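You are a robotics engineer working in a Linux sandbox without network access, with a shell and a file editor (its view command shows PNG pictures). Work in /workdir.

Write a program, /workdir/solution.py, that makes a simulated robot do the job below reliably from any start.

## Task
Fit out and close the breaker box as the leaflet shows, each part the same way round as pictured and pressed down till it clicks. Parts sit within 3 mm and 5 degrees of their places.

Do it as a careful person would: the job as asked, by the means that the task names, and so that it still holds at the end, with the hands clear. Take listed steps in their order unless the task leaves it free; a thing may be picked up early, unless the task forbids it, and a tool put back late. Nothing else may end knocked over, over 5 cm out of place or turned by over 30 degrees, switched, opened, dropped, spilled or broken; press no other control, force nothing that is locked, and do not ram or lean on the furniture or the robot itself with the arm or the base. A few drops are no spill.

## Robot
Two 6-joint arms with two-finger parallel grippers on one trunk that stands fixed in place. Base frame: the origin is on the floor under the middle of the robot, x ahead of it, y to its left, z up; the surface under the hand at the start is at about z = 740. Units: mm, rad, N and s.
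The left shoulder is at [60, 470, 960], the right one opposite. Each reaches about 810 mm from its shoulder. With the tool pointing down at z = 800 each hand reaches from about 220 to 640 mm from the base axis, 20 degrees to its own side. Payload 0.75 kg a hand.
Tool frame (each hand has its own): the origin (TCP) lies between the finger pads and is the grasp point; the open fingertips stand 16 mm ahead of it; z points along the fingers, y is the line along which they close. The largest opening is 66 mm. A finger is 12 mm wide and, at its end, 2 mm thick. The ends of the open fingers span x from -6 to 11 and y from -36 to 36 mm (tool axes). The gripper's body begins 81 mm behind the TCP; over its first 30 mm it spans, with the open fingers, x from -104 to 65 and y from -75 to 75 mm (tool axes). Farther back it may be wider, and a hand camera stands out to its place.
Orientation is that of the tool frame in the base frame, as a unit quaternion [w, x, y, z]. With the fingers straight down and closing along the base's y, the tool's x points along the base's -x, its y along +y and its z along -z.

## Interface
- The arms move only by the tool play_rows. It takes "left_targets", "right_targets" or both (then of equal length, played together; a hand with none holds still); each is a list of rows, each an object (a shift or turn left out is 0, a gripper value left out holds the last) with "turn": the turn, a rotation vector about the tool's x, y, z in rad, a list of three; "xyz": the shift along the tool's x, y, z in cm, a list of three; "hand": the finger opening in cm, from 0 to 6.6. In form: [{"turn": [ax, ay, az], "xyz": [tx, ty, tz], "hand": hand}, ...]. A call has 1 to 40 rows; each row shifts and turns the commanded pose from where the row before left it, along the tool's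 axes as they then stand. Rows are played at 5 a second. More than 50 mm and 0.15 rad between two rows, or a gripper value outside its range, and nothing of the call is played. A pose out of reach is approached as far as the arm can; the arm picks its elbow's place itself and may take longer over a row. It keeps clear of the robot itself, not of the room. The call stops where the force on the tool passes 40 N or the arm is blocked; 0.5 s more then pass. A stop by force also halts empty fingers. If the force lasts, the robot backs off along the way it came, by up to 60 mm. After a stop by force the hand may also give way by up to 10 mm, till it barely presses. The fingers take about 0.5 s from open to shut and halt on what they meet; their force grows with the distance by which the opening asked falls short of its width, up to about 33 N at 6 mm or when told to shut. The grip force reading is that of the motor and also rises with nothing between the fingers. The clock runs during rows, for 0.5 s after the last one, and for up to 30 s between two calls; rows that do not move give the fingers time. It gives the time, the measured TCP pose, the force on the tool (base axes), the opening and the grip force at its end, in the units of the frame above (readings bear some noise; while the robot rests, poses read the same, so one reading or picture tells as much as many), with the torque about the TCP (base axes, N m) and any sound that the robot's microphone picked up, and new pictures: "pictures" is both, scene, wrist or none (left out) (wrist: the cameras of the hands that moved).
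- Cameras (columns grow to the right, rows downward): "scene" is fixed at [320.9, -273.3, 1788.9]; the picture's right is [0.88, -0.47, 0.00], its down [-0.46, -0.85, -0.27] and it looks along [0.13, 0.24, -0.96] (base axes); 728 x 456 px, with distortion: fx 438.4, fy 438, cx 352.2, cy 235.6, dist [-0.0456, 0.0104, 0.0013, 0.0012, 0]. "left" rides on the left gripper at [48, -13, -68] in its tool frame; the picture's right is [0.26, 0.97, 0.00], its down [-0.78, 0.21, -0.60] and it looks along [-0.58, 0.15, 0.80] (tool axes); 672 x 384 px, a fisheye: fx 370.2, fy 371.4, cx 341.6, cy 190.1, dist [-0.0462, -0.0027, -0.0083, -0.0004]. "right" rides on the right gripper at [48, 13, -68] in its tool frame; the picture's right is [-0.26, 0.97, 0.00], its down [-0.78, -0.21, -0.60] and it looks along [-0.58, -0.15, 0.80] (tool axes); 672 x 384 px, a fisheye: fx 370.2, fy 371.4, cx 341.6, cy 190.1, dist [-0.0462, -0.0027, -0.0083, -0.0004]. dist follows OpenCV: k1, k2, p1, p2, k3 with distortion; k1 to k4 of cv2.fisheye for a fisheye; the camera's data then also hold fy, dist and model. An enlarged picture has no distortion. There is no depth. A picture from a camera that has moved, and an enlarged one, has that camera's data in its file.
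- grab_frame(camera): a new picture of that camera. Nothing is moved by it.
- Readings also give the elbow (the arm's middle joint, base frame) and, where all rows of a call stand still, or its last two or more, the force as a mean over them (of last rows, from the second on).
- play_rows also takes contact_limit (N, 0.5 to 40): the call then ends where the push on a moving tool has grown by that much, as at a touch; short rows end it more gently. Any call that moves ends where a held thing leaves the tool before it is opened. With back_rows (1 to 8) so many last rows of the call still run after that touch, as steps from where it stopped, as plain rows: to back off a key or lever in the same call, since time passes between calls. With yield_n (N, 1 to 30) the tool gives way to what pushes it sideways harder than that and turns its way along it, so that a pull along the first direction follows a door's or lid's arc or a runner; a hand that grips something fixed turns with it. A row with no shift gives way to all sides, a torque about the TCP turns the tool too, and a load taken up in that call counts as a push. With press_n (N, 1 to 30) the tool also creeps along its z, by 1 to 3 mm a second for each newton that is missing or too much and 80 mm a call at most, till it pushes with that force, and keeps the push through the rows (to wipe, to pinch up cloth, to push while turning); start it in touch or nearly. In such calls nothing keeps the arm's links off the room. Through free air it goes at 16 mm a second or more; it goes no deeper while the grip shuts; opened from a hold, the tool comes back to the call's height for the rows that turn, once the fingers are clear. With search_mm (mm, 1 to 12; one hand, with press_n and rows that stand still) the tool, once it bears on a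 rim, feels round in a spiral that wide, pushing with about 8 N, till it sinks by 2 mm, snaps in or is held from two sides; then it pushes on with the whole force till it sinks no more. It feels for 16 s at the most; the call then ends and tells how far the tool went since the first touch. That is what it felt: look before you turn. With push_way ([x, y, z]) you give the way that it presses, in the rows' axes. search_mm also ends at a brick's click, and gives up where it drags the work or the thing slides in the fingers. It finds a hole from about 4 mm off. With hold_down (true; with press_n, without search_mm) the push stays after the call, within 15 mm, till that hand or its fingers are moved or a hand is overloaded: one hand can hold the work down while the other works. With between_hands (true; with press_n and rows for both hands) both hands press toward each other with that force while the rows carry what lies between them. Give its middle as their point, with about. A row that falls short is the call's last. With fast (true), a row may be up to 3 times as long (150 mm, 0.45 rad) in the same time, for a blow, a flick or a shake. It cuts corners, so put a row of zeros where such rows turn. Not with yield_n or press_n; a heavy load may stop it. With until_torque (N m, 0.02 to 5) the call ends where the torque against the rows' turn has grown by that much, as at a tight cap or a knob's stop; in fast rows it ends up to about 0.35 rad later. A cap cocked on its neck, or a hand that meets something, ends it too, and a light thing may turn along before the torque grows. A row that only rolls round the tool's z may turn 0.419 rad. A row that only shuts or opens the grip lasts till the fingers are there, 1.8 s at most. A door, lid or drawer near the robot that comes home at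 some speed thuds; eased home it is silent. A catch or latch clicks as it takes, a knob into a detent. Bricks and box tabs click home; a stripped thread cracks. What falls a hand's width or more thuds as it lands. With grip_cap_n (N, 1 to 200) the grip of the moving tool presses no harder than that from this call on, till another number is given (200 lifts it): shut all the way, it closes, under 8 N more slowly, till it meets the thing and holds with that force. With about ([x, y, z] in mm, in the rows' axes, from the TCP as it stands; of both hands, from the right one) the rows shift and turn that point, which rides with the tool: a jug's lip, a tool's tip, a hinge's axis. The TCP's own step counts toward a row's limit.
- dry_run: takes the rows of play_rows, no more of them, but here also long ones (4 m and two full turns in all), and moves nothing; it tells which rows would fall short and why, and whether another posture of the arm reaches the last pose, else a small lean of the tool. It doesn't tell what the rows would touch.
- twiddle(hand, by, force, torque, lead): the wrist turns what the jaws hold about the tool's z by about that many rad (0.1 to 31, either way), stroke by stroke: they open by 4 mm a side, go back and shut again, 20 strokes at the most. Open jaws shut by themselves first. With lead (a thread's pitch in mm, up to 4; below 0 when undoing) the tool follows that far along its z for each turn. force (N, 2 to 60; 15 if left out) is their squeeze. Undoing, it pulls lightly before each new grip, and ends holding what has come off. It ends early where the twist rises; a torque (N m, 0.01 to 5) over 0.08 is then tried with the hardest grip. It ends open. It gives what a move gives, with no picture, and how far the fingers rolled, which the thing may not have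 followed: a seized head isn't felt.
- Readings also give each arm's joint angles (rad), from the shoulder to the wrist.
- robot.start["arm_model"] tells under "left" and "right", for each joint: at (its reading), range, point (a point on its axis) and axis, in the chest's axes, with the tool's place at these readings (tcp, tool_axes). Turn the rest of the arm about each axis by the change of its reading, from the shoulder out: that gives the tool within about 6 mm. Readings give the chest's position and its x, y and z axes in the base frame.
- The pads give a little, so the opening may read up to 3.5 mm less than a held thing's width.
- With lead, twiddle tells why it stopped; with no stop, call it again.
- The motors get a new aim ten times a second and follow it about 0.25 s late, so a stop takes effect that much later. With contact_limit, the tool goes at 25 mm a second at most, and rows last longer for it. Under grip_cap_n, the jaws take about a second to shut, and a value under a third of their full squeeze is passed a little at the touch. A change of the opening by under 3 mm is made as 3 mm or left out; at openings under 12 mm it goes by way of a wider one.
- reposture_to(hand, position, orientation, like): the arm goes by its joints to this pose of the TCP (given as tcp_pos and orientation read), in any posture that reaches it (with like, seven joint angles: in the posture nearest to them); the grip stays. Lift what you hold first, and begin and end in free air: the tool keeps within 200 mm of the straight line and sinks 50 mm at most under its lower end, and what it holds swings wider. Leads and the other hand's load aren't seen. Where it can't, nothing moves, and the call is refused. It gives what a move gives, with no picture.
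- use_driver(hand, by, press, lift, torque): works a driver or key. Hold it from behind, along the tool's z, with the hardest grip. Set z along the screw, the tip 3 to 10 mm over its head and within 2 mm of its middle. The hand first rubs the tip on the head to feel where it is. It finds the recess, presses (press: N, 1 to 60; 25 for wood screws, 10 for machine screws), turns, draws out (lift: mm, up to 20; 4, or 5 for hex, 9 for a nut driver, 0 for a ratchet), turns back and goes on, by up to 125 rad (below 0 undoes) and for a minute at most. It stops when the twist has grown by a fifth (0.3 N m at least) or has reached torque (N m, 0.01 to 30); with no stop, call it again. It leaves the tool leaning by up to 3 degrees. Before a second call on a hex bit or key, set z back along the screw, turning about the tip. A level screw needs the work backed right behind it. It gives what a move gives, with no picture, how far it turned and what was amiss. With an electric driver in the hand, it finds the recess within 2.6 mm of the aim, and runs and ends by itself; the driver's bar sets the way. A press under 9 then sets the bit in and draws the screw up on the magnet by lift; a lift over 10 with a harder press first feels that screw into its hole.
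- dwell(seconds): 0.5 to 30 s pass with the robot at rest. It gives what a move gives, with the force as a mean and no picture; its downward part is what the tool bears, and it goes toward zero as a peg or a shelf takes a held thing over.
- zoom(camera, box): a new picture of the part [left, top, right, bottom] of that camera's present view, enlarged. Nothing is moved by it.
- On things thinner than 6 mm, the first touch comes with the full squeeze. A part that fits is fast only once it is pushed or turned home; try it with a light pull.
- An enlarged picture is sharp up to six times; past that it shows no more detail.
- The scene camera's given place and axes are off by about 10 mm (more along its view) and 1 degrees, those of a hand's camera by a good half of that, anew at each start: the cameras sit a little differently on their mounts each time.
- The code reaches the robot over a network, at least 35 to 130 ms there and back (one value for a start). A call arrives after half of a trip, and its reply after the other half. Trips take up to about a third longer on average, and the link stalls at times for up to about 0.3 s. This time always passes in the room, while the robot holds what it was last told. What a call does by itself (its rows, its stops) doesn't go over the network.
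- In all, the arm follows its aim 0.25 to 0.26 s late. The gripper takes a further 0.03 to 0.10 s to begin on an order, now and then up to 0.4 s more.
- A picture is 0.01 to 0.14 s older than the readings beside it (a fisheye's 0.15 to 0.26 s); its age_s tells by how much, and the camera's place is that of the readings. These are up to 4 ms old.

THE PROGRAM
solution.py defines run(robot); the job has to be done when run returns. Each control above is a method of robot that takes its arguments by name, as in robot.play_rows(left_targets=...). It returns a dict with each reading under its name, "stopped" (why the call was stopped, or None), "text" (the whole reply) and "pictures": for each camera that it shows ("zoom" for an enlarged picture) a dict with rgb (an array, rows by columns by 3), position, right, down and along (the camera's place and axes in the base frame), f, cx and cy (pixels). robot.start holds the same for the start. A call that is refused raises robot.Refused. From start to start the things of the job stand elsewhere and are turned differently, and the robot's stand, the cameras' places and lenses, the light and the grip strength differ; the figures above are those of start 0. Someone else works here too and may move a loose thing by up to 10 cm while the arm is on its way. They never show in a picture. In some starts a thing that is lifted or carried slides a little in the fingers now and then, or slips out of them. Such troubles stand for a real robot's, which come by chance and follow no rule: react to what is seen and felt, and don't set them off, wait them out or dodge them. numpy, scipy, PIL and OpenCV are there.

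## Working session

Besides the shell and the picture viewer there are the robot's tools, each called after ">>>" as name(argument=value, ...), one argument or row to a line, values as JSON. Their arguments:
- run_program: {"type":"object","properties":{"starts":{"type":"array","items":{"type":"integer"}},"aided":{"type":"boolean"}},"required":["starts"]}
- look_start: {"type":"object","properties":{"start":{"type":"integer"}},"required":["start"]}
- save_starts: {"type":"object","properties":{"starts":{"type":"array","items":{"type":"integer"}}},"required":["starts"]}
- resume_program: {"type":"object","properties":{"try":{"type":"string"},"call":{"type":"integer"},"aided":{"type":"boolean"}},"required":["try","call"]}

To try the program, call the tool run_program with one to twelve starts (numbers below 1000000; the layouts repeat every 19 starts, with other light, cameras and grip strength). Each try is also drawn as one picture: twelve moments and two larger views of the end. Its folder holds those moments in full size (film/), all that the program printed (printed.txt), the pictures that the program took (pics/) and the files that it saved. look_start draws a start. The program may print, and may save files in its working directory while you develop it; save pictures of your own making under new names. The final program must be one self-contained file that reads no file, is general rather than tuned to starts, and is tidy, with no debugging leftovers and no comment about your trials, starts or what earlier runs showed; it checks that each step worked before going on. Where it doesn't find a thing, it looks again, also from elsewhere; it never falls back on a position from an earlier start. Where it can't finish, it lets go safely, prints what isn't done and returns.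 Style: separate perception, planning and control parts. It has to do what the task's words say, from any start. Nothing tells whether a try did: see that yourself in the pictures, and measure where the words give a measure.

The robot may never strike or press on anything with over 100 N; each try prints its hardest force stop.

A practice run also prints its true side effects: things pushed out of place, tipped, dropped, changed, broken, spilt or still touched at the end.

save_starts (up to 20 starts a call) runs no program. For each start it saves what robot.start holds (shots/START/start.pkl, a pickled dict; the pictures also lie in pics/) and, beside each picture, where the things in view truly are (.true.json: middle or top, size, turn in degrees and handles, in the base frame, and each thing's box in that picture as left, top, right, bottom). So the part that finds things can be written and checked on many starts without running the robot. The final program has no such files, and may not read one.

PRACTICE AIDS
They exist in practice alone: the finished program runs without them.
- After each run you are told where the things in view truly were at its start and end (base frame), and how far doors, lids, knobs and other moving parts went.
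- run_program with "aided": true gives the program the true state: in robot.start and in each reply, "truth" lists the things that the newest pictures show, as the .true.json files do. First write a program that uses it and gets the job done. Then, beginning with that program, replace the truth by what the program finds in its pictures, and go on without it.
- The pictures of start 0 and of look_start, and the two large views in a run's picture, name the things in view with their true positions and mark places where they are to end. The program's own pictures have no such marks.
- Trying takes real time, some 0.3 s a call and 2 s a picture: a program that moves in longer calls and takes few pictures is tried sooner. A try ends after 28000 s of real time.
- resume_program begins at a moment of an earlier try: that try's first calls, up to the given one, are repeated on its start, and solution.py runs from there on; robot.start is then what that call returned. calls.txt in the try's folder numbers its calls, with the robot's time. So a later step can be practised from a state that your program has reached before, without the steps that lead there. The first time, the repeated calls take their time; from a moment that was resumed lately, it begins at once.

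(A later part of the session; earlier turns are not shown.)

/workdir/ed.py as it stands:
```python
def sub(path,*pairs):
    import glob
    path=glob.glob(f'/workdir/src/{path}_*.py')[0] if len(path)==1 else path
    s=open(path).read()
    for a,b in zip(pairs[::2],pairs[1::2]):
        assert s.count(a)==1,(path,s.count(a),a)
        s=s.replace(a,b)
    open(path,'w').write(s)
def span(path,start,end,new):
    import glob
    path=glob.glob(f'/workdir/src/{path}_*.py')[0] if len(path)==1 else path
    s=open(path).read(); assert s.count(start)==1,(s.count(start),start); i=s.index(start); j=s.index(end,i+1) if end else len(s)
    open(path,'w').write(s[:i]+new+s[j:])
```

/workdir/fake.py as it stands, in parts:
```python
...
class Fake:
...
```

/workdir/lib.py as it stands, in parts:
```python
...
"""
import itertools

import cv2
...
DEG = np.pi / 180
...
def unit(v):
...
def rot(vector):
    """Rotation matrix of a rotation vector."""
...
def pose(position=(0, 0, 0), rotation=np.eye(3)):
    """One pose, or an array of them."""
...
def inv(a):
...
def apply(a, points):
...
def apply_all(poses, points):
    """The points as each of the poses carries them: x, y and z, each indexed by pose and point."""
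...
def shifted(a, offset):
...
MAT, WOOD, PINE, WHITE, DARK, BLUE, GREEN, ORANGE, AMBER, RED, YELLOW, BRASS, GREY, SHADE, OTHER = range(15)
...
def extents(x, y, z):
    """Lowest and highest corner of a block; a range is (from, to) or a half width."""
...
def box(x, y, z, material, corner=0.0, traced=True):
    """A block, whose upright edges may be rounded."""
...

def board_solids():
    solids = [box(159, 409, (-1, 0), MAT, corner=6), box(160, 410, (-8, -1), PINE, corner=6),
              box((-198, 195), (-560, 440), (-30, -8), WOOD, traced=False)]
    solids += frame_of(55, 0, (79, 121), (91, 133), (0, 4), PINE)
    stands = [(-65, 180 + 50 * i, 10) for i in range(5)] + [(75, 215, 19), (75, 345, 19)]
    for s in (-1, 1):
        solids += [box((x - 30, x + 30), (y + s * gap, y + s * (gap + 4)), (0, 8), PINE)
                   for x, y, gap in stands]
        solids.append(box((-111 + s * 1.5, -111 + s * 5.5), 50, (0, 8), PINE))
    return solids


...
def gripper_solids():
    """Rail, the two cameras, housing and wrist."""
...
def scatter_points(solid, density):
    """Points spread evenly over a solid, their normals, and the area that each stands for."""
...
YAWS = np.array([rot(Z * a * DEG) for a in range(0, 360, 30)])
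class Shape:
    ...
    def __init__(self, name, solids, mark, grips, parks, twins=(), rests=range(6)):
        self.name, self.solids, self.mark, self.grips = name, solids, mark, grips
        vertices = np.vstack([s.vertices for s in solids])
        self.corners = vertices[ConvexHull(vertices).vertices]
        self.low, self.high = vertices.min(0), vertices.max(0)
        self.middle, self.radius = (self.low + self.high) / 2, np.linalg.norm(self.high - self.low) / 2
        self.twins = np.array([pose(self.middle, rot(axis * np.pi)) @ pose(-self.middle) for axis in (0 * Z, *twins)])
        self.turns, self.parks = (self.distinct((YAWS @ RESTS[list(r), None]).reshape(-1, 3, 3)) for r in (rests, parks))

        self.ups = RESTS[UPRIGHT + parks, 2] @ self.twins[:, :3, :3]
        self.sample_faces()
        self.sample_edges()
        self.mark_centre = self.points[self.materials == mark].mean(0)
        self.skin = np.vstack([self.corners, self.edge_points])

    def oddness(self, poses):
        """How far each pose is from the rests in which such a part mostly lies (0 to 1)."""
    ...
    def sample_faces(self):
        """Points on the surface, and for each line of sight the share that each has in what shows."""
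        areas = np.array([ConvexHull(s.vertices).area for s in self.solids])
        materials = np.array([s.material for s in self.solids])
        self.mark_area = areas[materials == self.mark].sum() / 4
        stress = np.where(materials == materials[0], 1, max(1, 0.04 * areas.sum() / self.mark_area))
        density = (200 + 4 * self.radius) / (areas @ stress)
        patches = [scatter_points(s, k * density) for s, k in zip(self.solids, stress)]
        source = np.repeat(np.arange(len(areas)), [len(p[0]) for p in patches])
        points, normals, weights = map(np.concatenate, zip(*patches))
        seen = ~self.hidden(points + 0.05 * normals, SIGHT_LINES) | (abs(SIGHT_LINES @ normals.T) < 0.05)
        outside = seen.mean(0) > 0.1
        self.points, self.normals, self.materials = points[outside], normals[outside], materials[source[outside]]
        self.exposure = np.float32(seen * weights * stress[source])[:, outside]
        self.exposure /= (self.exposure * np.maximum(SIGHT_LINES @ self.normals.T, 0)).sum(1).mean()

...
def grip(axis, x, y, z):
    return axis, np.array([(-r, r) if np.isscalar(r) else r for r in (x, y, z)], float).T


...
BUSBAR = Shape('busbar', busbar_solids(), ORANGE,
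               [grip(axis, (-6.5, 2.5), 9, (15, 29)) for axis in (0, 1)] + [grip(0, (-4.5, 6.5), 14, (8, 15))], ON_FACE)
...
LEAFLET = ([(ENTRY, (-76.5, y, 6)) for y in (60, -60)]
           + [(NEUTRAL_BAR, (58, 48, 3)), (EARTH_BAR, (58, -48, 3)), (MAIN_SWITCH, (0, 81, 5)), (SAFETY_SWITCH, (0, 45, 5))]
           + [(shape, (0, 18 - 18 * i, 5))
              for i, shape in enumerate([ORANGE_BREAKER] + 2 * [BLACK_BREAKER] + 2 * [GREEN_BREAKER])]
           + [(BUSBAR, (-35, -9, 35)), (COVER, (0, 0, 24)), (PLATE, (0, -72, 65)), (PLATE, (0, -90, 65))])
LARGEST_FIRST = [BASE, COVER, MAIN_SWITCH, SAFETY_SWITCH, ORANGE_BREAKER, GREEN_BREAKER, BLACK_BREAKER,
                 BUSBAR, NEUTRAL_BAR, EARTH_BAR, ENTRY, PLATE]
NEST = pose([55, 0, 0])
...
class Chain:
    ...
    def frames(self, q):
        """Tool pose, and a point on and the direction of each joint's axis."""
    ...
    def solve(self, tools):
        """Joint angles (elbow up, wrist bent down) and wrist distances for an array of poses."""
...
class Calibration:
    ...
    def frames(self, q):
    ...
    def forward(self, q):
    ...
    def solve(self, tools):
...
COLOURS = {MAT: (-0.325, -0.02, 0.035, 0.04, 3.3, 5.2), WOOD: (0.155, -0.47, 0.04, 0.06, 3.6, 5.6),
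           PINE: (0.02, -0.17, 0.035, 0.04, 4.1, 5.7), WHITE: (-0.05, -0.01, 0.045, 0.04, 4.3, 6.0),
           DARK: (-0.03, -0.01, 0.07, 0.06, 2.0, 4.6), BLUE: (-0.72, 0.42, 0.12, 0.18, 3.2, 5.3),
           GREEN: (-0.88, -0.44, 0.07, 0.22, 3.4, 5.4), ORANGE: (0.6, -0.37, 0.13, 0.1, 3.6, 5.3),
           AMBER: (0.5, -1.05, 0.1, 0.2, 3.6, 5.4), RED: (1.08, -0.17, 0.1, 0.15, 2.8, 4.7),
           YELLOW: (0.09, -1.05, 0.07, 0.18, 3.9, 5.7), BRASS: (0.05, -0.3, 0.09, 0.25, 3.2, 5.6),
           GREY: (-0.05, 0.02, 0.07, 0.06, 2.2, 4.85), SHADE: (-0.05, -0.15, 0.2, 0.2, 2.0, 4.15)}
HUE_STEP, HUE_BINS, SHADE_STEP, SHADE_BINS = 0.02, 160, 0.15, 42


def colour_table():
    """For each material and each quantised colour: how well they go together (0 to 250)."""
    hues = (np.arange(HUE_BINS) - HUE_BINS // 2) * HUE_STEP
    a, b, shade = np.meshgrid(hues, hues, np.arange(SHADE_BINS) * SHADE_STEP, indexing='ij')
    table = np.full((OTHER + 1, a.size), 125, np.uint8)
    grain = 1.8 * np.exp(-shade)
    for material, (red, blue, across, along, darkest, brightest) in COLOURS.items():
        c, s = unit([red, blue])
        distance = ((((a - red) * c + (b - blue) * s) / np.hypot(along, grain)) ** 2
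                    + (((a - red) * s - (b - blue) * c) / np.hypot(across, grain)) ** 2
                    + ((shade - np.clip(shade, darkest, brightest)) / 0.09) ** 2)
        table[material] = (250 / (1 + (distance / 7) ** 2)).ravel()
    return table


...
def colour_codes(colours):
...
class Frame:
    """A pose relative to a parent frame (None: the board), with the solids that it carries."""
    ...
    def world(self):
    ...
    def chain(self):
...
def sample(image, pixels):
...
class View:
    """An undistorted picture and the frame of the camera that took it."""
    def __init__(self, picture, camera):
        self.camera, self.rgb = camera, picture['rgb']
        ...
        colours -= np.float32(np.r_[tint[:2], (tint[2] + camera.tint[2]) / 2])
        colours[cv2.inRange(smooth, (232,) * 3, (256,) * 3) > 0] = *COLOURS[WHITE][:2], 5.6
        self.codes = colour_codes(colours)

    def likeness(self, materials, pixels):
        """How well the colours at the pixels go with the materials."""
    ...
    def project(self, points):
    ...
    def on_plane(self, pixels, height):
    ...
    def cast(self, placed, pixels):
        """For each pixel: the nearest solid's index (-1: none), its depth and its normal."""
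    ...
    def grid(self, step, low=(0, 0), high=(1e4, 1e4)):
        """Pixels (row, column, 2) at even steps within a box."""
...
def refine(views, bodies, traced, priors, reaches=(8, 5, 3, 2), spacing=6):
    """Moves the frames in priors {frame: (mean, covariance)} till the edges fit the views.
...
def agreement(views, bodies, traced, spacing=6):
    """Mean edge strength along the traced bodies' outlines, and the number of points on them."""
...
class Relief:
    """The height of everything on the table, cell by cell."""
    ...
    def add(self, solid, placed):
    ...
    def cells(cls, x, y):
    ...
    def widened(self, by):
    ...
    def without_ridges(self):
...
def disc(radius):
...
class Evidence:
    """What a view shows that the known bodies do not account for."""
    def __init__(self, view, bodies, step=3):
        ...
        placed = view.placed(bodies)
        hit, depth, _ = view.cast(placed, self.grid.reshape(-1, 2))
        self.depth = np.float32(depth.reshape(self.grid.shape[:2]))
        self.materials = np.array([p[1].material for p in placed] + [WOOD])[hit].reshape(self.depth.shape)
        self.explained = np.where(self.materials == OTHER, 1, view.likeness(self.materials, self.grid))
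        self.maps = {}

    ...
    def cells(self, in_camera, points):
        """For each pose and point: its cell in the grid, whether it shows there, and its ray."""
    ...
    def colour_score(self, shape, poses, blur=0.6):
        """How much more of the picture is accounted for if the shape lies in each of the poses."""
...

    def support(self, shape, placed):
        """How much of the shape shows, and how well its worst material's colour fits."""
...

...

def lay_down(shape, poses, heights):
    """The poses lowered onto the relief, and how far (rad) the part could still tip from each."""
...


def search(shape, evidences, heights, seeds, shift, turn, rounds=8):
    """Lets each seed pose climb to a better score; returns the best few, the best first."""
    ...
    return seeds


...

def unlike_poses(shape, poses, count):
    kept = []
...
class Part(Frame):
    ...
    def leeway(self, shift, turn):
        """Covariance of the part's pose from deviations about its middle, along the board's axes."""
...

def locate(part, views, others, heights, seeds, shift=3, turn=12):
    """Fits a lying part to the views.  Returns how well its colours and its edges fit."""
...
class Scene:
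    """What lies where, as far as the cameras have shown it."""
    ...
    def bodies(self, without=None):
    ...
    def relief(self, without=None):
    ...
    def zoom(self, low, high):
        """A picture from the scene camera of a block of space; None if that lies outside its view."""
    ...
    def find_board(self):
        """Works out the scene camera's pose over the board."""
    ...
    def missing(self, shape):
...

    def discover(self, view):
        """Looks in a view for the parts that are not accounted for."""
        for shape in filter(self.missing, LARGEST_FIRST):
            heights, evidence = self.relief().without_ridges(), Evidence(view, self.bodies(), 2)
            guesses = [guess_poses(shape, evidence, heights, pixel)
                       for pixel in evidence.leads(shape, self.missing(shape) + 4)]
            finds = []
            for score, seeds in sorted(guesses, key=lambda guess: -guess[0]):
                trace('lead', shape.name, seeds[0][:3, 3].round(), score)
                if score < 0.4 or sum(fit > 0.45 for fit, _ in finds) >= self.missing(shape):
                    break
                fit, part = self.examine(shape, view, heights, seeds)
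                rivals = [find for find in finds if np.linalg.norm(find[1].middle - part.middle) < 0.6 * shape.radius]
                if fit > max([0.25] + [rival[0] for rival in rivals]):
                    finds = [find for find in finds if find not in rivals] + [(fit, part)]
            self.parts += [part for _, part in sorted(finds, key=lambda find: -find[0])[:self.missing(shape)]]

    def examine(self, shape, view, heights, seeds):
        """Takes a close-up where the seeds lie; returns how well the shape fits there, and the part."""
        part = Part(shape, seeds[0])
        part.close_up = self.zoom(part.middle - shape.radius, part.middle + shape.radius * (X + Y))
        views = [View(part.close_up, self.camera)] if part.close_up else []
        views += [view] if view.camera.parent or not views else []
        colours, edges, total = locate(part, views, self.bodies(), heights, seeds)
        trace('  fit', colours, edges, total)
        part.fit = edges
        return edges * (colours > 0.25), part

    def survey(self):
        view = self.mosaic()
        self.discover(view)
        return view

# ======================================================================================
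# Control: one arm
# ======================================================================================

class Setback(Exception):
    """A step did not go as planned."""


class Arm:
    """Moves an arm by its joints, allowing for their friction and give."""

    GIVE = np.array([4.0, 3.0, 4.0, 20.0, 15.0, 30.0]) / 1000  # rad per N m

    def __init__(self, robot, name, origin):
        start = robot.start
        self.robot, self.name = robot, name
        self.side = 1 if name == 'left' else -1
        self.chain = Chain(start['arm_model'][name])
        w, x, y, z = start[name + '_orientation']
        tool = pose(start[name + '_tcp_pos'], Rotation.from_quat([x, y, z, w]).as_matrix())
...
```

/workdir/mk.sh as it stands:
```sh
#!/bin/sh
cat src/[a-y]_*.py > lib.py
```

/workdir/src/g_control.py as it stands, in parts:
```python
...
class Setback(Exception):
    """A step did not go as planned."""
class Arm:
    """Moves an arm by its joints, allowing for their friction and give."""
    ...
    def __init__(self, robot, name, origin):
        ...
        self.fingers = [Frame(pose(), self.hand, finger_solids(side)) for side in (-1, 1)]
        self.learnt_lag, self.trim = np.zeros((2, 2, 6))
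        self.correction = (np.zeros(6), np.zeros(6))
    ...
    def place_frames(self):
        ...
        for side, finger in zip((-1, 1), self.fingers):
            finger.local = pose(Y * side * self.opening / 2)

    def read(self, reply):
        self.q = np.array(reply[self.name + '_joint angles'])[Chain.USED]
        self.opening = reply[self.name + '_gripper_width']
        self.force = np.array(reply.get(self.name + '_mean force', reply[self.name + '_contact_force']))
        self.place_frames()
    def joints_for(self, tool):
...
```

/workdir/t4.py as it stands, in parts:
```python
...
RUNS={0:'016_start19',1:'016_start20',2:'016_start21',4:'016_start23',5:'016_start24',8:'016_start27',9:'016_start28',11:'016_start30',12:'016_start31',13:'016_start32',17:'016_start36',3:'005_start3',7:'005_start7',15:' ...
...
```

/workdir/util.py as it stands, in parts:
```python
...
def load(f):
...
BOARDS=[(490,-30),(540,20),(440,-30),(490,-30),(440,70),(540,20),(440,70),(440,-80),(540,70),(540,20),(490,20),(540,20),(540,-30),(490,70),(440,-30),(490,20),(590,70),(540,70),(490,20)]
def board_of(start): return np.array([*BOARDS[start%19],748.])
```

View /workdir/tmp/m.png

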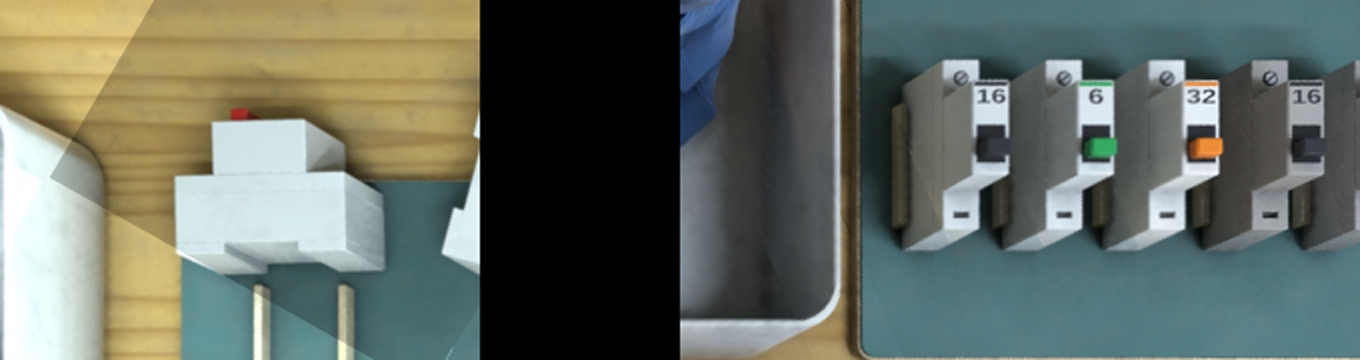

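```bash
cd /workdir && python3 - <<'E'
from ed import *
sub('e',"hit, depth, _ = view.cast(placed, self.grid","hit, depth, facing = view.cast(placed, self.grid",
'''        self.explained = np.where(self.materials == OTHER, 1, view.likeness(self.materials, self.grid))
''','''        upright = (facing @ view.camera.world[2, :3] < 0.5).reshape(self.depth.shape) & (self.materials != WOOD)
        self.explained = np.maximum.reduce([self.materials == OTHER, view.likeness(self.materials, self.grid),
                                            upright * view.likeness(SHADE, self.grid)])
''')
span('e','    def support(','def lay_down','''    def support(self, part):
        """The share of the part that shows, how well its colours fit, and how well all round it does."""
        placed, shape = self.view.placed([part]), part.shape
        hit, depth, facing = self.view.cast(placed, self.grid.reshape(-1, 2))
        shows = (hit >= 0) & (depth < self.depth.ravel() + 6)
        if not shows.any():
            return 0, 0, 0
        materials, pixels = np.array([p[1].material for p in placed])[hit[shows]], self.grid.reshape(-1, 2)[shows]
        weight = np.where(facing[shows] @ self.view.camera.world[2, :3] < 0.5, 0.3, 1)
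        like = self.view.likeness(materials, pixels)
        groups = [weight * (materials == m) for m in (shape.mark, shape.material)]
        inner, outer = (cv2.dilate(np.uint8(hit >= 0).reshape(self.depth.shape), disc(r)) for r in (3, 6))
        outline = cv2.convexHull(np.float32(self.view.project(apply(part.world, shape.corners))))
        return (min(shows.sum() * self.step ** 2 / cv2.contourArea(outline), 1),
                min((w @ like + 0.2) / (w.sum() + 0.6) for w in groups),
                (self.explained * (outer - inner)).sum() / ((outer - inner).sum() + 1))

    def leads(self, shape, material, count):
        """Pixels at which one material of the shape may be, the likeliest first."""
        fresh = 1 - cv2.dilate(self.explained, disc(0.8))
        per_mm = self.view.f / self.step / np.percentile(self.depth, 25)

        def share(of, size):
            return cv2.GaussianBlur(fresh * self.view.likeness(of, self.grid), (0, 0), size * per_mm)

        size = np.sqrt(shape.areas[material] / 4)
        response = share(material, size / 5) - 0.8 * share(material, min(size, 50))
        response *= np.minimum(1, 8 * share(shape.material, shape.radius / 2))
        off_board = np.maximum(abs(self.view.on_plane(self.grid, 20)[..., :2] - (20, 0)) - (200, 430), 0)
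        response *= np.exp(-((off_board / (60, 80)) ** 2).sum(-1))
        peaks = response >= cv2.dilate(response, disc(np.clip(size / 2, 12, 25) * per_mm))
        peaks &= response > max(0.015, 0.15 * response.max())
        return self.grid[peaks][np.argsort(-response[peaks])[:count]]


''')
span('e','def search(','def unlike_poses','''def search(shape, evidences, heights, seeds, shift, flat_rounds=0, pivot=None):
    """Lets each seed pose climb to a better score; returns the best few, the best first."""
    rng, pivot = np.random.default_rng(0), shape.middle if pivot is None else pivot
    for stage in range(flat_rounds + 6):
        brood, shrink = max(800 // len(seeds), 8), 0.72 ** stage
        poses = np.repeat(seeds, brood, 0)
        steps = rng.normal(size=(len(poses), 6)) * [shift, shift, 0, 7 * DEG, 7 * DEG, 12 * DEG] * shrink
        steps[::1 if stage < flat_rounds else 2, 3:5] = steps[::brood] = 0
        poses = pose(poses[:, :3] @ np.r_[pivot, 1] + steps[:, :3],
                     Rotation.from_rotvec(steps[:, 3:]).as_matrix() @ poses[:, :3, :3]) @ pose(-pivot)
        poses, tipping = lay_down(shape, poses, heights)
        scores = np.mean([e.score(shape, poses, 1.5 if stage < 3 else 0.6) for e in evidences], 0)
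        scores -= 0.3 * tipping + 0.4 * shape.oddness(poses)
        best = scores.reshape(-1, brood).argmax(1) + brood * np.arange(len(seeds))
        seeds = poses[best[np.argsort(-scores[best])[:max(len(seeds) * 3 // 5, 10)]]]
    return seeds


def guess_poses(shape, material, evidence, heights, pixel):
    """The best score for the shape with that material near a pixel, and the poses that come near it."""
    points, level = shape.points[shape.materials == material], 20
    centre = points.mean(0)
    for _ in range(3):
        seeds = pose(evidence.view.on_plane(pixel, level), shape.turns) @ pose(-centre)
        level = lay_down(shape, seeds, heights)[0][:, 2:3] @ np.r_[centre, 1]
    seeds = search(shape, [evidence], heights, seeds, 2 + points.std(0).max() / 3, 2, centre)
    return evidence.score(shape, seeds[:1])[0], seeds


''')
span('e','def locate(',None,'''def locate(part, views, others, heights, seeds, shift=3):
    """Fits a lying part to the views, starting from the seed poses.  Returns how well it fits."""
    shape, results = part.shape, []
    evidences = [Evidence(view, others) for view in views]
    if shape.radius < 40:
        rolls = [rot(a * DEG * np.eye(3)[np.argmax(shape.high - shape.low)]) for a in range(30, 360, 30)]
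        seeds = np.concatenate([seeds[:5], seeds[0] @ pose(shape.middle, rolls) @ pose(-shape.middle)])
    for start in unlike_poses(shape, search(shape, evidences, heights, seeds, shift), 6 if shape.radius < 40 else 3):
        part.local = start
        refine(views, others + [part], [part], {part: (start, part.leeway((2, 2, len(views)), (3, 3, 5)))}, spacing=4)
        edges = agreement(views, others + [part], [part], 4)[0]
        gain = np.mean([e.colour_score(shape, part.local[None])[0] for e in evidences])
        results.append((gain + 3 * edges - 0.4 * shape.oddness(part.local[None])[0], edges, part.local))
    _, edges, part.local = max(results, key=lambda r: r[0])
    shown, colours, surround = np.array([e.support(part) for e in evidences]).T
    trace('  fit', shown, colours, surround, edges)
    if shown.max() < 0.15 or colours[shown >= 0.15].min() < 0.3:
        return 0
    return edges * min(1, 0.4 + surround.max())
''')
sub('b',"        self.mark_centre = self.points[self.materials == mark].mean(0)\n","","self.name, self.solids, self.mark, self.grips = name, solids, mark, grips","self.name, self.solids, self.grips = name, solids, grips\n        self.material, self.mark = solids[0].material, mark",
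"        self.mark_area = areas[materials == self.mark].sum() / 4\n","        self.areas = np.bincount(materials, areas)\n","materials == materials[0], 1, max(1, 0.04 * areas.sum() / self.mark_area)","materials == self.material, 1, max(1, 0.16 * areas.sum() / self.areas[self.mark])")
span('f','    def discover(','    def survey','''    def discover(self, view):
        """Looks in a view for the parts that are not accounted for."""
        for shape in LARGEST_FIRST:
            for material in dict.fromkeys((shape.mark, shape.material)):
                if self.missing(shape):
                    self.parts += self.look_for(shape, material, view, self.missing(shape))

    def look_for(self, shape, material, view, count):
        heights, evidence, finds = self.relief().without_ridges(), Evidence(view, self.bodies(), 2), {}
        guesses = [guess_poses(shape, material, evidence, heights, pixel)
                   for pixel in evidence.leads(shape, material, count + 3)]
        for score, seeds in sorted(guesses, key=lambda guess: -guess[0]):
            trace('lead', shape.name, seeds[0][:3, 3].round(), score)
            if score < 0.4 or sum(fit > 0.15 + 0.25 * score for fit in finds.values()) >= count:
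                break
            part = Part(shape, seeds[0])
            part.close_up = self.zoom(part.middle - shape.radius, part.middle + shape.radius * (X + Y))
            views = [View(part.close_up, self.camera)] if part.close_up else []
            views += [view] if view.camera.parent or not views else []
            fit = locate(part, views, self.bodies(), heights, seeds)
            part.fit = fit  # DEV
            rivals = [other for other in finds if np.linalg.norm(other.middle - part.middle) < 0.6 * shape.radius]
            if fit > max([0.22] + [finds[other] for other in rivals]):
                finds = {other: finds[other] for other in finds if other not in rivals} | {part: fit}
        return sorted(finds, key=finds.get, reverse=True)[:count]

''')
E
./mk.sh; python3 t4.py
```

```text
0 ag 0.45 zooms 32 21s minfit 0.26  []
1 ag 0.34 zooms 31 23s minfit 0.35  [] cover [-1. -0.  3.] t0/0 f0.63 blanking [-0. -0.  4.] t63/0 f0.36
2 ag 0.40 zooms 28 22s minfit 0.35  []
4 ag 0.43 zooms 37 27s minfit 0.35  []
5 ag 0.40 zooms 36 25s minfit 0.31  []
8 ag 0.40 zooms 37 25s minfit 0.32  [] cable [-0.  0.  0.] t115/120 f0.38
9 ag 0.30 zooms 30 20s minfit 0.33  [] blanking [ 90. 249.   7.] t98/0 f0.54
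11 ag 0.32 zooms 28 23s minfit 0.35  []
12 ag 0.40 zooms 36 23s minfit 0.34  []
13 ag 0.44 zooms 31 23s minfit 0.31  []
17 ag 0.39 zooms 36 24s minfit 0.34  []
3 ag 0.40 zooms 31 24s minfit 0.32  [] cover [-1.  2.  3.] t0/0 f0.59
7 ag 0.34 zooms 36 29s minfit 0.36 MISSING ['black breaker'] main [ 2. -2. -2.] t0/0 f0.40 earth [-1.  2.  2.] t4/0 f0.41
15 ag 0.34 zooms 32 27s minfit 0.36  [] cable [-1.  1.  1.] t93/80 f0.36
14 ag 0.40 zooms 34 28s minfit 0.30  [] blanking [-1. -1.  3.] t27/0 f0.49
```

```bash
cd /workdir && awk '/=====/{k=$2} ((k==7&&/black/)||(k==9&&/plate/)){printf "\n%s %s", k,$0; f=1; next} f&&/fit/{printf "%s",$0} {f=0}' tmp/t4.log | cut -c1-100
```

```text
9 lead blanking plate [-122. -325.    0.] 1.41  fit [1.] [0.99] [0.99] 0.52
9 lead blanking plate [-133. -424.    9.] 1.28  fit [1.] [0.97] [0.93] 0.39
9 lead blanking plate [251. 145.   4.] 1.21  fit [1.] [0.94] [0.56] 0.28
9 lead blanking plate [-135.  487.   -8.] 1.13  fit [0.99] [0.97] [0.23] 0.16
9 lead blanking plate [-26. -73.  14.] 1.12  fit [0.99] [0.94] [0.9] 0.54
7 lead black breaker [-65. 377.   1.] 0.90  fit [0.92] [0.78] [0.91] 0.47
7 lead black breaker [162. 492.   1.] 0.75  fit [0.9] [0.02] [0.36] 0.07
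7 lead black breaker [-120. -216.    3.] 0.52  fit [1.] [0.42] [0.99] 0.15
7 lead black breaker [-62. 199.   9.] 0.51  fit [0.61] [0.33] [0.83] 0.13
7 lead black breaker [-44. 296.  78.] 0.32
7 lead black breaker [-73. 465.   1.] 0.91  fit [0.88] [0.81] [0.19] 0.12
7 lead black breaker [207. 465.   1.] 0.84  fit [0.89] [0.81] [0.38] 0.07
7 lead black breaker [-121. -275.    0.] 0.15
```

View /workdir/tmp/m.png

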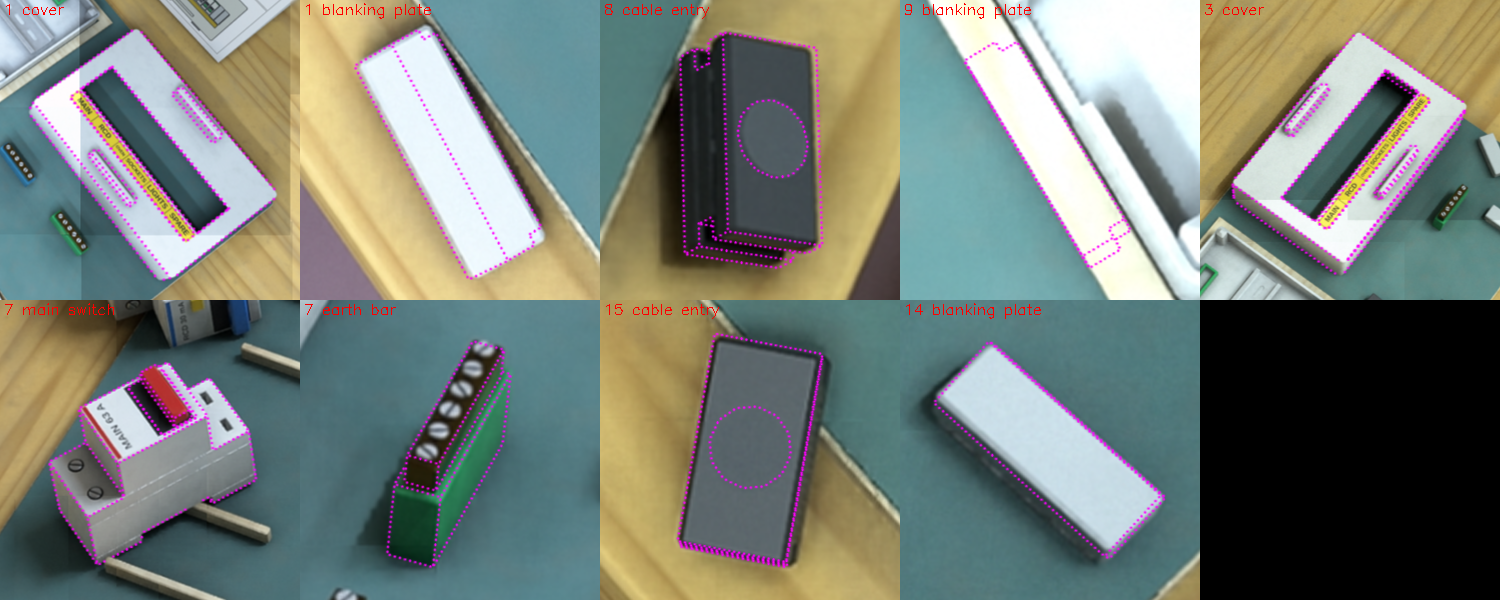

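```bash
cd /workdir && python3 - <<'E'
from ed import *
sub('d',"""        colours[cv2.inRange(smooth, (232,) * 3, (256,) * 3) > 0] = *COLOURS[WHITE][:2], 5.6
        self.codes = colour_codes(colours)
""","""        self.codes = colour_codes(colours)
        self.codes[cv2.inRange(smooth, (238, 238, 215), (256,) * 3) > 0] = GLARE
""","    return table\n","    table[[WHITE, PINE], GLARE] = 250\n    return table\n","0.02, 160, 0.15, 42\n","0.02, 160, 0.15, 42\nGLARE = 0  # the code of an overexposed pixel\n")
sub('b',"def board_solids():","STANDS = [(-65, 180 + 50 * i, 10) for i in range(5)] + [(75, 215, 19), (75, 345, 19)]  # x, y, half gap\n\n\ndef board_solids():",
"    stands = [(-65, 180 + 50 * i, 10) for i in range(5)] + [(75, 215, 19), (75, 345, 19)]\n","","gap in stands]","gap in STANDS]")
sub('e',"        results.append((gain + 3 * edges - 0.4 * shape.oddness(part.local[None])[0], edges, part.local))","        odd = 0.6 * lay_down(shape, start[None], heights)[1] + 0.4 * shape.oddness(part.local[None])\n        results.append((gain + 3 * edges - odd[0], edges, part.local))",
"def unlike_poses",'''def guess_stands(shape, evidence):
    """Scores and poses for the shape standing between each pair of the board's rails that fits it."""
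    pairs = [pose([x, y, 0], YAWS[::6]) for x, y, gap in STANDS if shape.material == WHITE and 0 < gap - shape.high[1] < 1.2]
    return [(evidence.score(shape, pair).max(), pair) for pair in pairs]


def unlike_poses''',"scores -= 0.3 * tipping","scores -= 0.4 * tipping","brood, shrink = max(800 // len(seeds), 8)","brood, shrink = np.clip(800 // len(seeds), 8, 60)")
sub('f',"count + 3)]\n","count + 3)] + guess_stands(shape, evidence)\n")
E
./mk.sh; (python3 t4.py 0 1 2 4 5 8 9 > tmp/o1 & python3 t4.py 11 12 13 17 3 7 15 14 > tmp/o2; wait; cat tmp/o1 tmp/o2)
```

```text
0 ag 0.45 zooms 39 28s minfit 0.33  []
1 ag 0.34 zooms 35 28s minfit 0.36  [] blanking [-0.  0.  5.] t54/0 f0.39
2 ag 0.40 zooms 34 28s minfit 0.33  [] blanking [-1. -1.  3.] t26/0 f0.54
4 ag 0.43 zooms 43 31s minfit 0.36  [] blanking [-1. -1.  3.] t21/0 f0.56
5 ag 0.41 zooms 41 30s minfit 0.30  []
8 ag 0.40 zooms 42 30s minfit 0.32  []
9 ag 0.34 zooms 39 26s minfit 0.33  []
11 ag 0.32 zooms 32 25s minfit 0.35  [] busbar [ 1.  0. -0.] t6/0 f0.42
12 ag 0.40 zooms 33 25s minfit 0.29  []
13 ag 0.44 zooms 39 28s minfit 0.31  []
17 ag 0.39 zooms 44 28s minfit 0.32  [] cable [-2. -2. -4.] t89/94 f0.33 blanking [1. 0. 1.] t109/42 f0.38
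3 ag 0.40 zooms 33 27s minfit 0.33  []
7 ag 0.34 zooms 36 32s minfit 0.35  [] main [ 2. -2. -2.] t0/0 f0.40 blanking [-1.  7.  4.] t88/23 f0.35
15 ag 0.34 zooms 31 29s minfit 0.40  []
14 ag 0.40 zooms 40 30s minfit 0.30  [] blanking [-1. -1.  3.] t26/0 f0.51
```

```bash
cd /workdir && git init -q 2>/dev/null; mv src/g_control.py src/h_arm.py
python3 - <<'E'
from ed import *
sub('e',"odd = 0.6 * lay_down","odd = 1.2 * lay_down")
sub('b',"    return axis, np.array([(-r, r) if np.isscalar(r) else r for r in (x, y, z)], float).T","    return axis, extents(x, y, z)")
sub('h',"        self.learnt_lag, self.trim =","""        self.links = [Frame(pose(), self.hand, gripper_solids())] + [
            Frame(pose(), None, [box(50, 50, (-60, 340), OTHER, traced=False)]) for _ in range(2)]
        self.learnt_lag, self.trim =""","            finger.local = pose(Y * side * self.opening / 2)\n","""            finger.local = pose(Y * side * self.opening / 2)
        _, points, axes = self.model.frames(self.q)
        for link, start, end in zip(self.links[1:], points[1:], points[2:]):
            along = unit(end - start)
            link.local = pose(start, np.c_[np.cross(axes[1], along), axes[1], along])
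""")
sub('f',"        self.discover(view)\n        return view\n","""        self.discover(view)
        self.map_surroundings(view)
        return view

    def map_surroundings(self, view):
        \"\"\"Marks as tall whatever stands beside the board, what lies out of view, and the robot's stand.\"\"\"
        evidence, places = Evidence(view, self.bodies(), 2), Relief.places()
        foreign = (evidence.explained < 0.2) & (view.likeness(SHADE, evidence.grid) < 0.5)
        foreign &= np.maximum(view.likeness(YELLOW, evidence.grid), view.likeness(PINE, evidence.grid)) <= view.likeness(
            WHITE, evidence.grid) + 0.1
        x, y = np.moveaxis(view.on_plane(evidence.grid, 0)[..., :2], -1, 0)
        foreign &= (x > -190) & ((x > 175) | (abs(y) > 425))
        _, labels, stats, _ = cv2.connectedComponentsWithStats(cv2.morphologyEx(np.uint8(foreign), cv2.MORPH_OPEN, disc(2)))
        foreign = np.uint8((labels > 0) & (stats[labels, cv2.CC_STAT_AREA] > 400))
        foreign = sample(cv2.morphologyEx(foreign, cv2.MORPH_CLOSE, disc(10)), (places - self.AREA[0])[..., ::-1] / 2) > 0
        x = places[..., 0]
        foreign |= (x > -200) & ((places < self.AREA[0]) | (places > self.AREA[1])).any(-1)
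        heights = np.where(foreign, 80 + 1.8 * np.maximum(x - 200, 0), -8)
        stand = apply(self.robot_pose, [210, 0, 845])
        heights[x < stand[0]] = stand[2]
        self.fixtures = Relief([self.board], np.float32(heights)).heights
""")
E
cat > src/g_plan.py <<'E'


# ======================================================================================
# Planning
# ======================================================================================

TIP = np.array([2.7, 0, 14])  # where the fingers pinch, in the tool's frame
LONGEST_REACH = 586           # from shoulder to wrist


def tool_at(point, closing, approach):
    """The tool's pose with its tip at a point."""
    return pose(point, np.stack([np.cross(closing, approach), closing, approach], -1)) @ pose(-TIP)


def leaning_tool(point, bearing, lean, roll):
    """The tool pointing down and by lean toward the bearing, rolled about itself (all in degrees)."""
    turn = rot(Z * bearing * DEG) @ rot(-Y * lean * DEG) @ rot(-Z * roll * DEG)
    return tool_at(point, turn[:, 1], -turn[:, 2])


def finger_cloud():
    levels = (16.5, 14, 11, 7, 3, -2, -8, -15, -23, -32, -42, -52, -64)
    sections = {-77: (-21, 22, 6, 30), -51: (-26, 28, 6, 30), -20: (-15, 19, 4, 21), 16.5: (-2.3, 7.7, 0, 2)}
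    points = []
    for z in levels:
        x0, x1, y0, y1 = (np.interp(z, list(sections), column) for column in zip(*sections.values()))
        points += itertools.product(np.linspace(x0, x1, 3 if z > 0 else 5), (y0, y1), [z])
    return np.vstack([np.array(points) * (1, side, 1) for side in (-1, 1)])


FINGER_CLOUD = finger_cloud()
BODY_CLOUD = np.vstack([np.r_[s.vertices, scatter_points(s, 1 / 400)[0]] for s in gripper_solids()])


def finger_points(tools, openings):
    x, y, z = apply_all(tools, FINGER_CLOUD)
    outward = np.float32(np.sign(FINGER_CLOUD[:, 1]) * np.reshape(openings, (-1, 1)) / 2)
    return [c + outward * np.float32(tools[:, i, 1:2]) for i, c in enumerate((x, y, z))]


def within_solids(points, solids, margin):
    inside = False
    for solid in solids:
        low, high = solid.vertices.min(0) - margin, solid.vertices.max(0) + margin
        inside = inside | np.all([(c > a) & (c < b) for c, a, b in zip(points, low, high)], axis=0).any(1)
    return inside


@functools.cache
def grasps_of(shape):
    """Tool poses (in the part's frame) that pinch two opposite faces, their widths and their costs."""
    pad = np.array([(x, 0, z) for x in (-1, 2.7, 6.4) for z in np.arange(5, 16.5)])
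    rows = []
    for axis, (low, high) in shape.grips:
        closing, u, v = np.roll(np.eye(3), -axis, 0)
        middle, half = (low + high) / 2, (high - low) / 2
        for offset, angle, way in itertools.product((0 * u, u, -u, v, -v), np.arange(0, 360, 10) * DEG, (1, -1)):
            tool = tool_at(middle + offset * half / 2, way * closing, np.cos(angle) * u + np.sin(angle) * v)
            touching = apply(tool, pad)[(abs(apply(tool, pad) - middle) < half).all(1)]
            if len(touching) > 0.2 * len(pad):
                lever = np.linalg.norm(np.cross(touching.mean(0) - shape.middle, closing))
                rows.append((tool, 2 * half[axis], 2 * (1 - len(touching) / len(pad)) ** 2 + 0.015 * lever))
    tools, widths, costs = map(np.array, zip(*rows))
    free = ~(within_solids(finger_points(tools, widths + 1.5), shape.solids, 0.5)
             | within_solids(finger_points(tools, widths + 10), shape.solids, 0.5)
             | within_solids(apply_all(tools, BODY_CLOUD), shape.solids, 7))
    return tools[free], widths[free], costs[free]


def posture_costs(arm, tools):
    """How awkward each pose is for the arm; infinite where it cannot get there and rise from there."""
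    q, reach = arm.model.solve(tools)
    raised, raised_reach = arm.model.solve(shifted(tools, 35 * Z))
    limits = arm.chain.limits + (0.12, -0.12)
    good = ((q > limits[:, 0]) & (q < limits[:, 1]) & (raised > limits[:, 0]) & (raised < limits[:, 1])).all(-1)
    good &= (reach > 230) & (np.maximum(reach, raised_reach) < LONGEST_REACH) & (abs(raised - q).max(-1) < 0.35)
    good &= (q[..., 4] > 0.25) & (abs(q[..., 3]) < 2.2) & (tools[..., 2, 2] < -0.3)
    cost = ((np.maximum(reach - 530, 0) / 40) ** 2 + 4 * np.maximum(0.5 - q[..., 4], 0)
            + 1.0 * (1 + tools[..., 2, 2]) + 0.03 * q[..., 5] ** 2)
    return np.where(good, cost, np.inf)


class Room:
    """Tells how much room the hand has among the things on the table."""

    MARGINS = ((0.8, 0.7, np.inf), (3, 2, 1.5), (6, 3, 0.4))  # sideways, downward, cost if not kept

    def __init__(self, relief):
        self.relief = relief
        self.layers = [relief.widened(by).ravel() for by in (0.8, 3, 6, 10, 16)]

    def costs(self, tools, openings):
        x, y, z = finger_points(tools, openings)
        bx, by, bz = apply_all(tools, BODY_CLOUD)
        fingers, body, cost = Relief.cells(x, y), Relief.cells(bx, by), 0
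        for i, (sideways, downward, penalty) in enumerate(self.MARGINS):
            tight = (((z - self.layers[i][fingers]).min(1) < downward)
                     | ((bz - self.layers[i + 2][body]).min(1) < 4 + 2 * sideways))
            cost = cost + np.where(tight, penalty, 0)
        return cost

    def opening(self, tool, width):
        """The widest opening, within reason, that is no tighter a fit than the narrowest."""
        options = np.minimum(width + np.array([16, 11, 6]), 66)
        return options[np.argmin(self.costs(np.array([tool] * 3), options) + (0, 0.5, 1.2))]

    def grasp_costs(self, arms, shape, places):
        """Costs, by place, arm and grasp, of holding a part that lies in each of the places."""
        grasps, widths, costs = grasps_of(shape)
        result = np.full((len(places), len(arms), len(grasps)), np.inf, np.float32)
        for row, place in zip(result, places):
            up = place[2, :3] @ grasps[:, :3, :3]
            some = np.flatnonzero((up[:, 2] < -0.3) & (abs(up[:, 1]) < 0.6))
            tools = place @ grasps[some]
            cost = np.array([posture_costs(arm, tools) for arm in arms]) + costs[some] / 2 + 4 * up[some, 1] ** 2
            reached = np.isfinite(cost).any(0)
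            row[:, some[reached]] = cost[:, reached] + self.costs(tools[reached], widths[some[reached]] + 6)
        return result

    def fitting_costs(self, arms, shape, places):
        """The same for pressing it home, which goes best from over its middle."""
        tips = grasps_of(shape)[0][:, :2] @ np.r_[TIP, 1] - shape.middle[:2]
        lever = np.linalg.norm(tips, axis=1)
        return 1.5 * self.grasp_costs(arms, shape, places) + 0.06 * (lever - lever.min())

    def parking_places(self, shape, allowed=True):
        """Poses in which a part can be put down on the free, flat parts of the board."""
        flat = (abs(self.relief.heights) < 0.5) & allowed
        space = cv2.distanceTransform(np.uint8(flat), cv2.DIST_L2, 5) * Relief.CELL
        places, rating, result = Relief.places(), np.minimum(space, 50) + 0.01 * space, []
        while len(result) < 16 and rating.max() > 16:
            spot = places.reshape(-1, 2)[rating.argmax()]
            rating[np.linalg.norm(places - spot, axis=-1) < 55] = 0
            result.append(pose([*spot, 0], shape.parks) @ pose(-shape.middle))
        result = np.concatenate(result)
        x, y, z = apply_all(result, shape.skin)
        return shifted(result, -z.min(1)[:, None] * Z)[space.ravel()[Relief.cells(x, y)].min(1) > 7]

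    def route(self, arm, goal, load):
        """Joint waypoints from where the arm is to the goal: straight up, across, straight down."""
        points = np.vstack([FINGER_CLOUD + np.sign(FINGER_CLOUD) * Y * 33, FINGER_CLOUD[:6], BODY_CLOUD]
                           + ([apply(load.local, load.shape.skin)] if load else []))
        best = (-np.inf, None)
        for height in (30, 50, 70, 90, 110, 140, 180, 230):
            up, down = (rise(arm, tool, height - apply(tool, points)[:, 2].min()) for tool in (arm.tool, goal))
            across = np.linspace(up[-1], down[-1], 40)
            x, y, z = apply_all(np.array([arm.model.forward(q) for q in across]), points)
            best = max(best, ((z - self.layers[4][Relief.cells(x, y)]).min(), (up[1:], down[::-1])), key=lambda r: r[0])
            if best[0] > 18:
                break
        if best[0] < 0:
            raise Setback('there is no free way for the arm')
        return best[1]


def within_reach(arm, tool, reach=LONGEST_REACH):
    """The pose drawn in level toward the shoulder as far as need be."""
    wrist = apply(tool, -arm.chain.hand * Z) - arm.model.shoulder[:3, 3]
    out = wrist * (1, 1, 0)
    return shifted(tool, -unit(out) * max(np.linalg.norm(out) - np.sqrt(reach ** 2 - wrist[2] ** 2), 0))


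def rise(arm, tool, height):
    """Joint angles along the way up from a pose."""
    heights = np.linspace(0, max(height, 0), int(np.ceil(max(height, 0) / 15)) + 1)
    return [arm.joints_for(within_reach(arm, shifted(tool, h * Z), LONGEST_REACH + 4)) for h in heights]


class Move(NamedTuple):
    """An arm takes a part with a grasp and puts it in a place."""
    arm: 'Arm'
    grasp: np.ndarray
    width: float
    place: np.ndarray


def plan_moves(room, arms, part, goals, goal_costs):
    """The cheapest series of moves that brings a part to one of the goals, and its cost.

    Between two moves the part is put down, to be taken by another grasp or by the other hand.
    """
    shape, (grasps, widths, _) = part.shape, grasps_of(part.shape)
    first = room.grasp_costs(arms, shape, part.world[None]).ravel()
    stages = [(goals, goal_costs.reshape(len(goals), -1))]
    if (first + stages[0][1]).min() > (first.min() + goal_costs.min() + 3 if np.isfinite(goal_costs).any() else np.inf):
        places = room.parking_places(shape)
        if shape is BUSBAR:
            places = np.concatenate([places, pose([-111, 0, 0], YAWS[::6]) @ pose(-X)])
        parking = room.grasp_costs(arms, shape, places).reshape(len(places), len(first))
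        for _ in range(3 if len(places) else 0):
            onward = (parking + stages[-1][1].min(0)).min(1)
            stages.append((places, parking + onward[:, None] + 3))
    totals = [(first + costs.min(0)).min() for _, costs in stages]
    moves, taking = [], first
    for places, costs in stages[np.argmin(totals)::-1] if np.isfinite(min(totals)) else []:
        hold = (taking + costs.min(0)).argmin()
        place, (arm, grasp) = costs[:, hold].argmin(), divmod(hold, len(grasps))
        moves.append(Move(arms[arm], grasps[grasp], widths[grasp], places[place]))
        taking = None if places is goals else parking[place]
    return moves, min(totals)


def plan_fitting(scene, part, goal):
    room, goals = Room(scene.relief(part)), goal @ part.shape.twins
    return plan_moves(room, scene.arms, part, goals, room.fitting_costs(scene.arms, part.shape, goals))


def drawn_out(distance):
    """The base's pose when it is drawn toward the robot: its front rides on the nest's rim."""
    rear = pose(78 * X)
    return shifted(NEST, -distance * X) @ rear @ pose(rotation=rot(Y * 4 * (distance > 0) / (157 - distance))) @ inv(rear)
E
cat > t7.py <<'E'
# cache detected scenes
from t4 import *
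import copy
st=load('runs/016_start19/survey.pkl')[0]['start']
for k in [int(a) for a in sys.argv[1:]]:
    r=Fake(RUNS[k]); sc=Scene(r); sc.find_board(); sc.survey(); r.start=st
    sc.arms=[Arm(r,h,pose(-r.b)) for h in('left','right')]
    for o in [sc]+sc.arms: o.robot=None
    for p in sc.parts: p.close_up=None; p.shape=p.shape.name
    pickle.dump(sc,open(f'tmp/scene{k}.pkl','wb'))
E
python3 - <<'E'
from ed import *
sub('a',"import itertools\n","import functools\nimport itertools\nfrom typing import NamedTuple\n")
E
./mk.sh; (python3 t7.py 0 1 2 4 5 8 9 & python3 t7.py 11 12 13 17 3 7 15 14; wait)
cat > t8.py <<'E'
from t4 import *
SH={s.name:s for s in LARGEST_FIRST}
def get(k):
    src={16:8,6:4,10:15,18:15}.get(k,k); sc=pickle.load(open(f'tmp/scene{src}.pkl','rb'))
    for p in sc.parts: p.shape=SH[p.shape]
    for a in sc.arms: a.model.shoulder=shifted(a.model.shoulder,board_of(src)-board_of(k))
    return sc
if __name__=='__main__':
  print([len(grasps_of(s)[0]) for s in LARGEST_FIRST]); seen=set()
  for k in range(19):
    if BOARDS[k] in seen: continue
    seen.add(BOARDS[k])
    for s in (0,40,75,130):
        sc=get(k); sc.parts=[sc.base]; sc.base.local=drawn_out(s) if s<100 else shifted(NEST,[-s,0,6]); out=[]; worst=0
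        for sh,g in LEAFLET:
            room=Room(sc.relief()); c=room.fitting_costs(sc.arms,sh,sc.base.world@pose(g)@sh.twins).min((0,2)); out.append('/'.join('%.0f'%v if v<99 else '-' for v in c)); worst=max(worst,c.min())
            p=Part(sh,pose(g)); p.parent=sc.base; sc.parts.append(p)
        print(BOARDS[k],'%3d'%s,*out)
        if worst<6: break
E
time python3 t8.py
```

```text
[0, 0, 0, 0, 0, 0, 0, 0, 0, 0, 0, 4]Traceback (most recent call last):
  File "/workdir/t8.py", line 16, in <module>
    room=Room(sc.relief()); c=room.fitting_costs(sc.arms,sh,sc.base.world@pose(g)@sh.twins).min((0,2)); out.append('/'.join('%.0f'%v if v<99 else '-' for v in c)); worst=max(worst,c.min())
                              ~~~~~~~~~~~~~~~~~~^^^^^^^^^^^^^^^^^^^^^^^^^^^^^^^^^^^^^^^^^^^
  File "/workdir/lib.py", line 1351, in fitting_costs
    return 1.5 * self.grasp_costs(arms, shape, places) + 0.06 * (lever - lever.min())
                                                                         ~~~~~~~~~^^
    return umr_minimum(a, axis, None, out, keepdims, initial, where)
ValueError: zero-size array to reduction operation minimum which has no identity

real	0m5.141s
user	0m6.437s
sys	0m0.072s
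```

```bash
cd /workdir && sed -i 's/16.5: (-2.3, 7.7, 0, 2)}/16.5: (-2.3, 7.7, 0.1, 2)}/' src/g_plan.py && ./mk.sh && time python3 t8.py
```

```text
[102, 196, 1260, 1260, 1322, 1322, 1322, 308, 1080, 1080, 1080, 1080]
(490, -30)   0 0/1 -/0 -/- -/1 1/- 2/3 -/2 -/1 -/1 -/1 -/1 -/1 1/1 -/4 -/4
(490, -30)  40 0/0 2/0 -/- -/1 1/2 1/1 2/1 2/1 3/1 -/1 -/1 2/1 1/1 -/3 -/2
(490, -30)  75 0/0 1/0 5/- -/1 0/1 1/1 1/1 1/1 2/1 4/1 -/1 1/0 1/0 -/1 -/1
(540, 20)   0 0/- -/1 -/- -/- 1/- -/- -/- -/- -/- -/- -/- 2/- 1/2 -/- -/-
(540, 20)  40 0/- 2/0 -/- -/- 1/- 2/- 2/- 3/- -/- -/3 -/2 1/2 1/1 -/6 -/5
(540, 20)  75 0/2 1/0 3/- -/- 0/- 1/- 1/3 2/2 2/1 4/1 -/1 1/1 1/1 -/4 -/4
(540, 20) 130 0/0 0/0 1/- -/1 0/2 0/1 1/1 1/1 1/1 1/1 2/1 1/1 0/1 5/2 5/2
(440, -30)   0 0/0 1/0 -/- -/1 0/2 1/1 1/1 2/1 2/1 6/1 -/1 2/1 1/0 -/2 -/1
(440, -30)  40 0/0 0/0 2/- -/1 0/1 1/1 1/1 1/1 1/1 2/1 4/1 1/0 1/0 -/1 -/1
(440, 70)   0 0/- 0/0 1/- 2/- 0/- 0/- 1/- 1/2 1/1 1/1 1/1 0/- 0/1 4/4 5/4
(440, -80)   0 0/0 -/0 -/5 -/1 1/1 2/1 2/1 -/1 -/1 -/1 -/1 -/0 1/0 -/1 -/1
(540, 70)   0 0/- 1/2 -/- -/- 0/- 3/- 4/- -/- -/- -/- -/- 1/- 1/- -/- -/-
(540, 70)  40 0/- 1/1 2/- -/- 0/- 1/- 2/- 2/- 2/- 4/- -/- 1/- 1/2 -/- -/-
(540, 70)  75 0/- 0/0 1/- -/- 0/- 1/- 1/- 1/- 1/- 2/2 3/2 0/- 0/1 6/6 -/5
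(540, 70) 130 0/2 0/0 0/- 1/- 0/- 0/3 1/2 1/1 1/1 1/1 1/1 0/2 0/1 4/4 4/4
(490, 20)   0 0/- 1/0 5/- -/- 0/- 1/- 2/- 2/- 3/2 -/2 -/1 1/1 1/1 -/5 -/4
(490, 20)  40 0/1 0/0 2/- -/2 0/- 1/3 1/2 1/1 2/1 3/1 6/1 1/1 1/1 -/4 -/4
(540, -30)   0 1/- -/0 -/- -/- 1/- -/- -/- -/- -/- -/- -/- -/1 2/1 -/5 -/6
(540, -30)  40 0/1 -/0 -/- -/2 1/- 3/- -/- -/2 -/2 -/1 -/1 -/1 1/1 -/4 -/4
(540, -30)  75 0/1 3/0 -/- -/1 1/- 2/2 2/1 3/1 -/1 -/1 -/1 2/1 1/1 -/4 -/3
(540, -30) 130 0/0 1/0 2/- -/1 0/1 1/1 1/1 1/1 1/1 3/1 4/1 1/0 1/0 -/1 -/1
(490, 70)   0 0/- 0/1 1/- -/- 0/- 1/- 1/- 1/- 2/- 3/- 4/- 1/- 1/1 -/- -/6
(490, 70)  40 0/- 0/0 1/- -/- 0/- 0/- 1/- 1/- 1/2 1/1 2/1 0/- 0/1 5/5 6/4
(490, 70)  75 0/3 0/0 0/- 1/- 0/- 0/- 1/2 1/1 1/1 1/1 1/1 0/2 0/1 4/4 4/4
(590, 70)   0 1/- -/- -/- -/- 1/- -/- -/- -/- -/- -/- -/- 1/- 2/- -/- -/-
(590, 70)  40 0/- 3/- -/- -/- 1/- -/- -/- -/- -/- -/- -/- 1/- 1/- -/- -/-
(590, 70)  75 0/- 1/1 5/- -/- 0/- 2/- 2/- 3/- 4/- -/- -/- 1/- 1/3 -/- -/-
(590, 70) 130 0/- 0/0 1/- -/- 0/- 0/- 1/- 1/- 1/2 1/2 2/1 0/- 0/1 5/5 6/4
real	0m14.010s
user	0m22.845s
sys	0m0.112s
```

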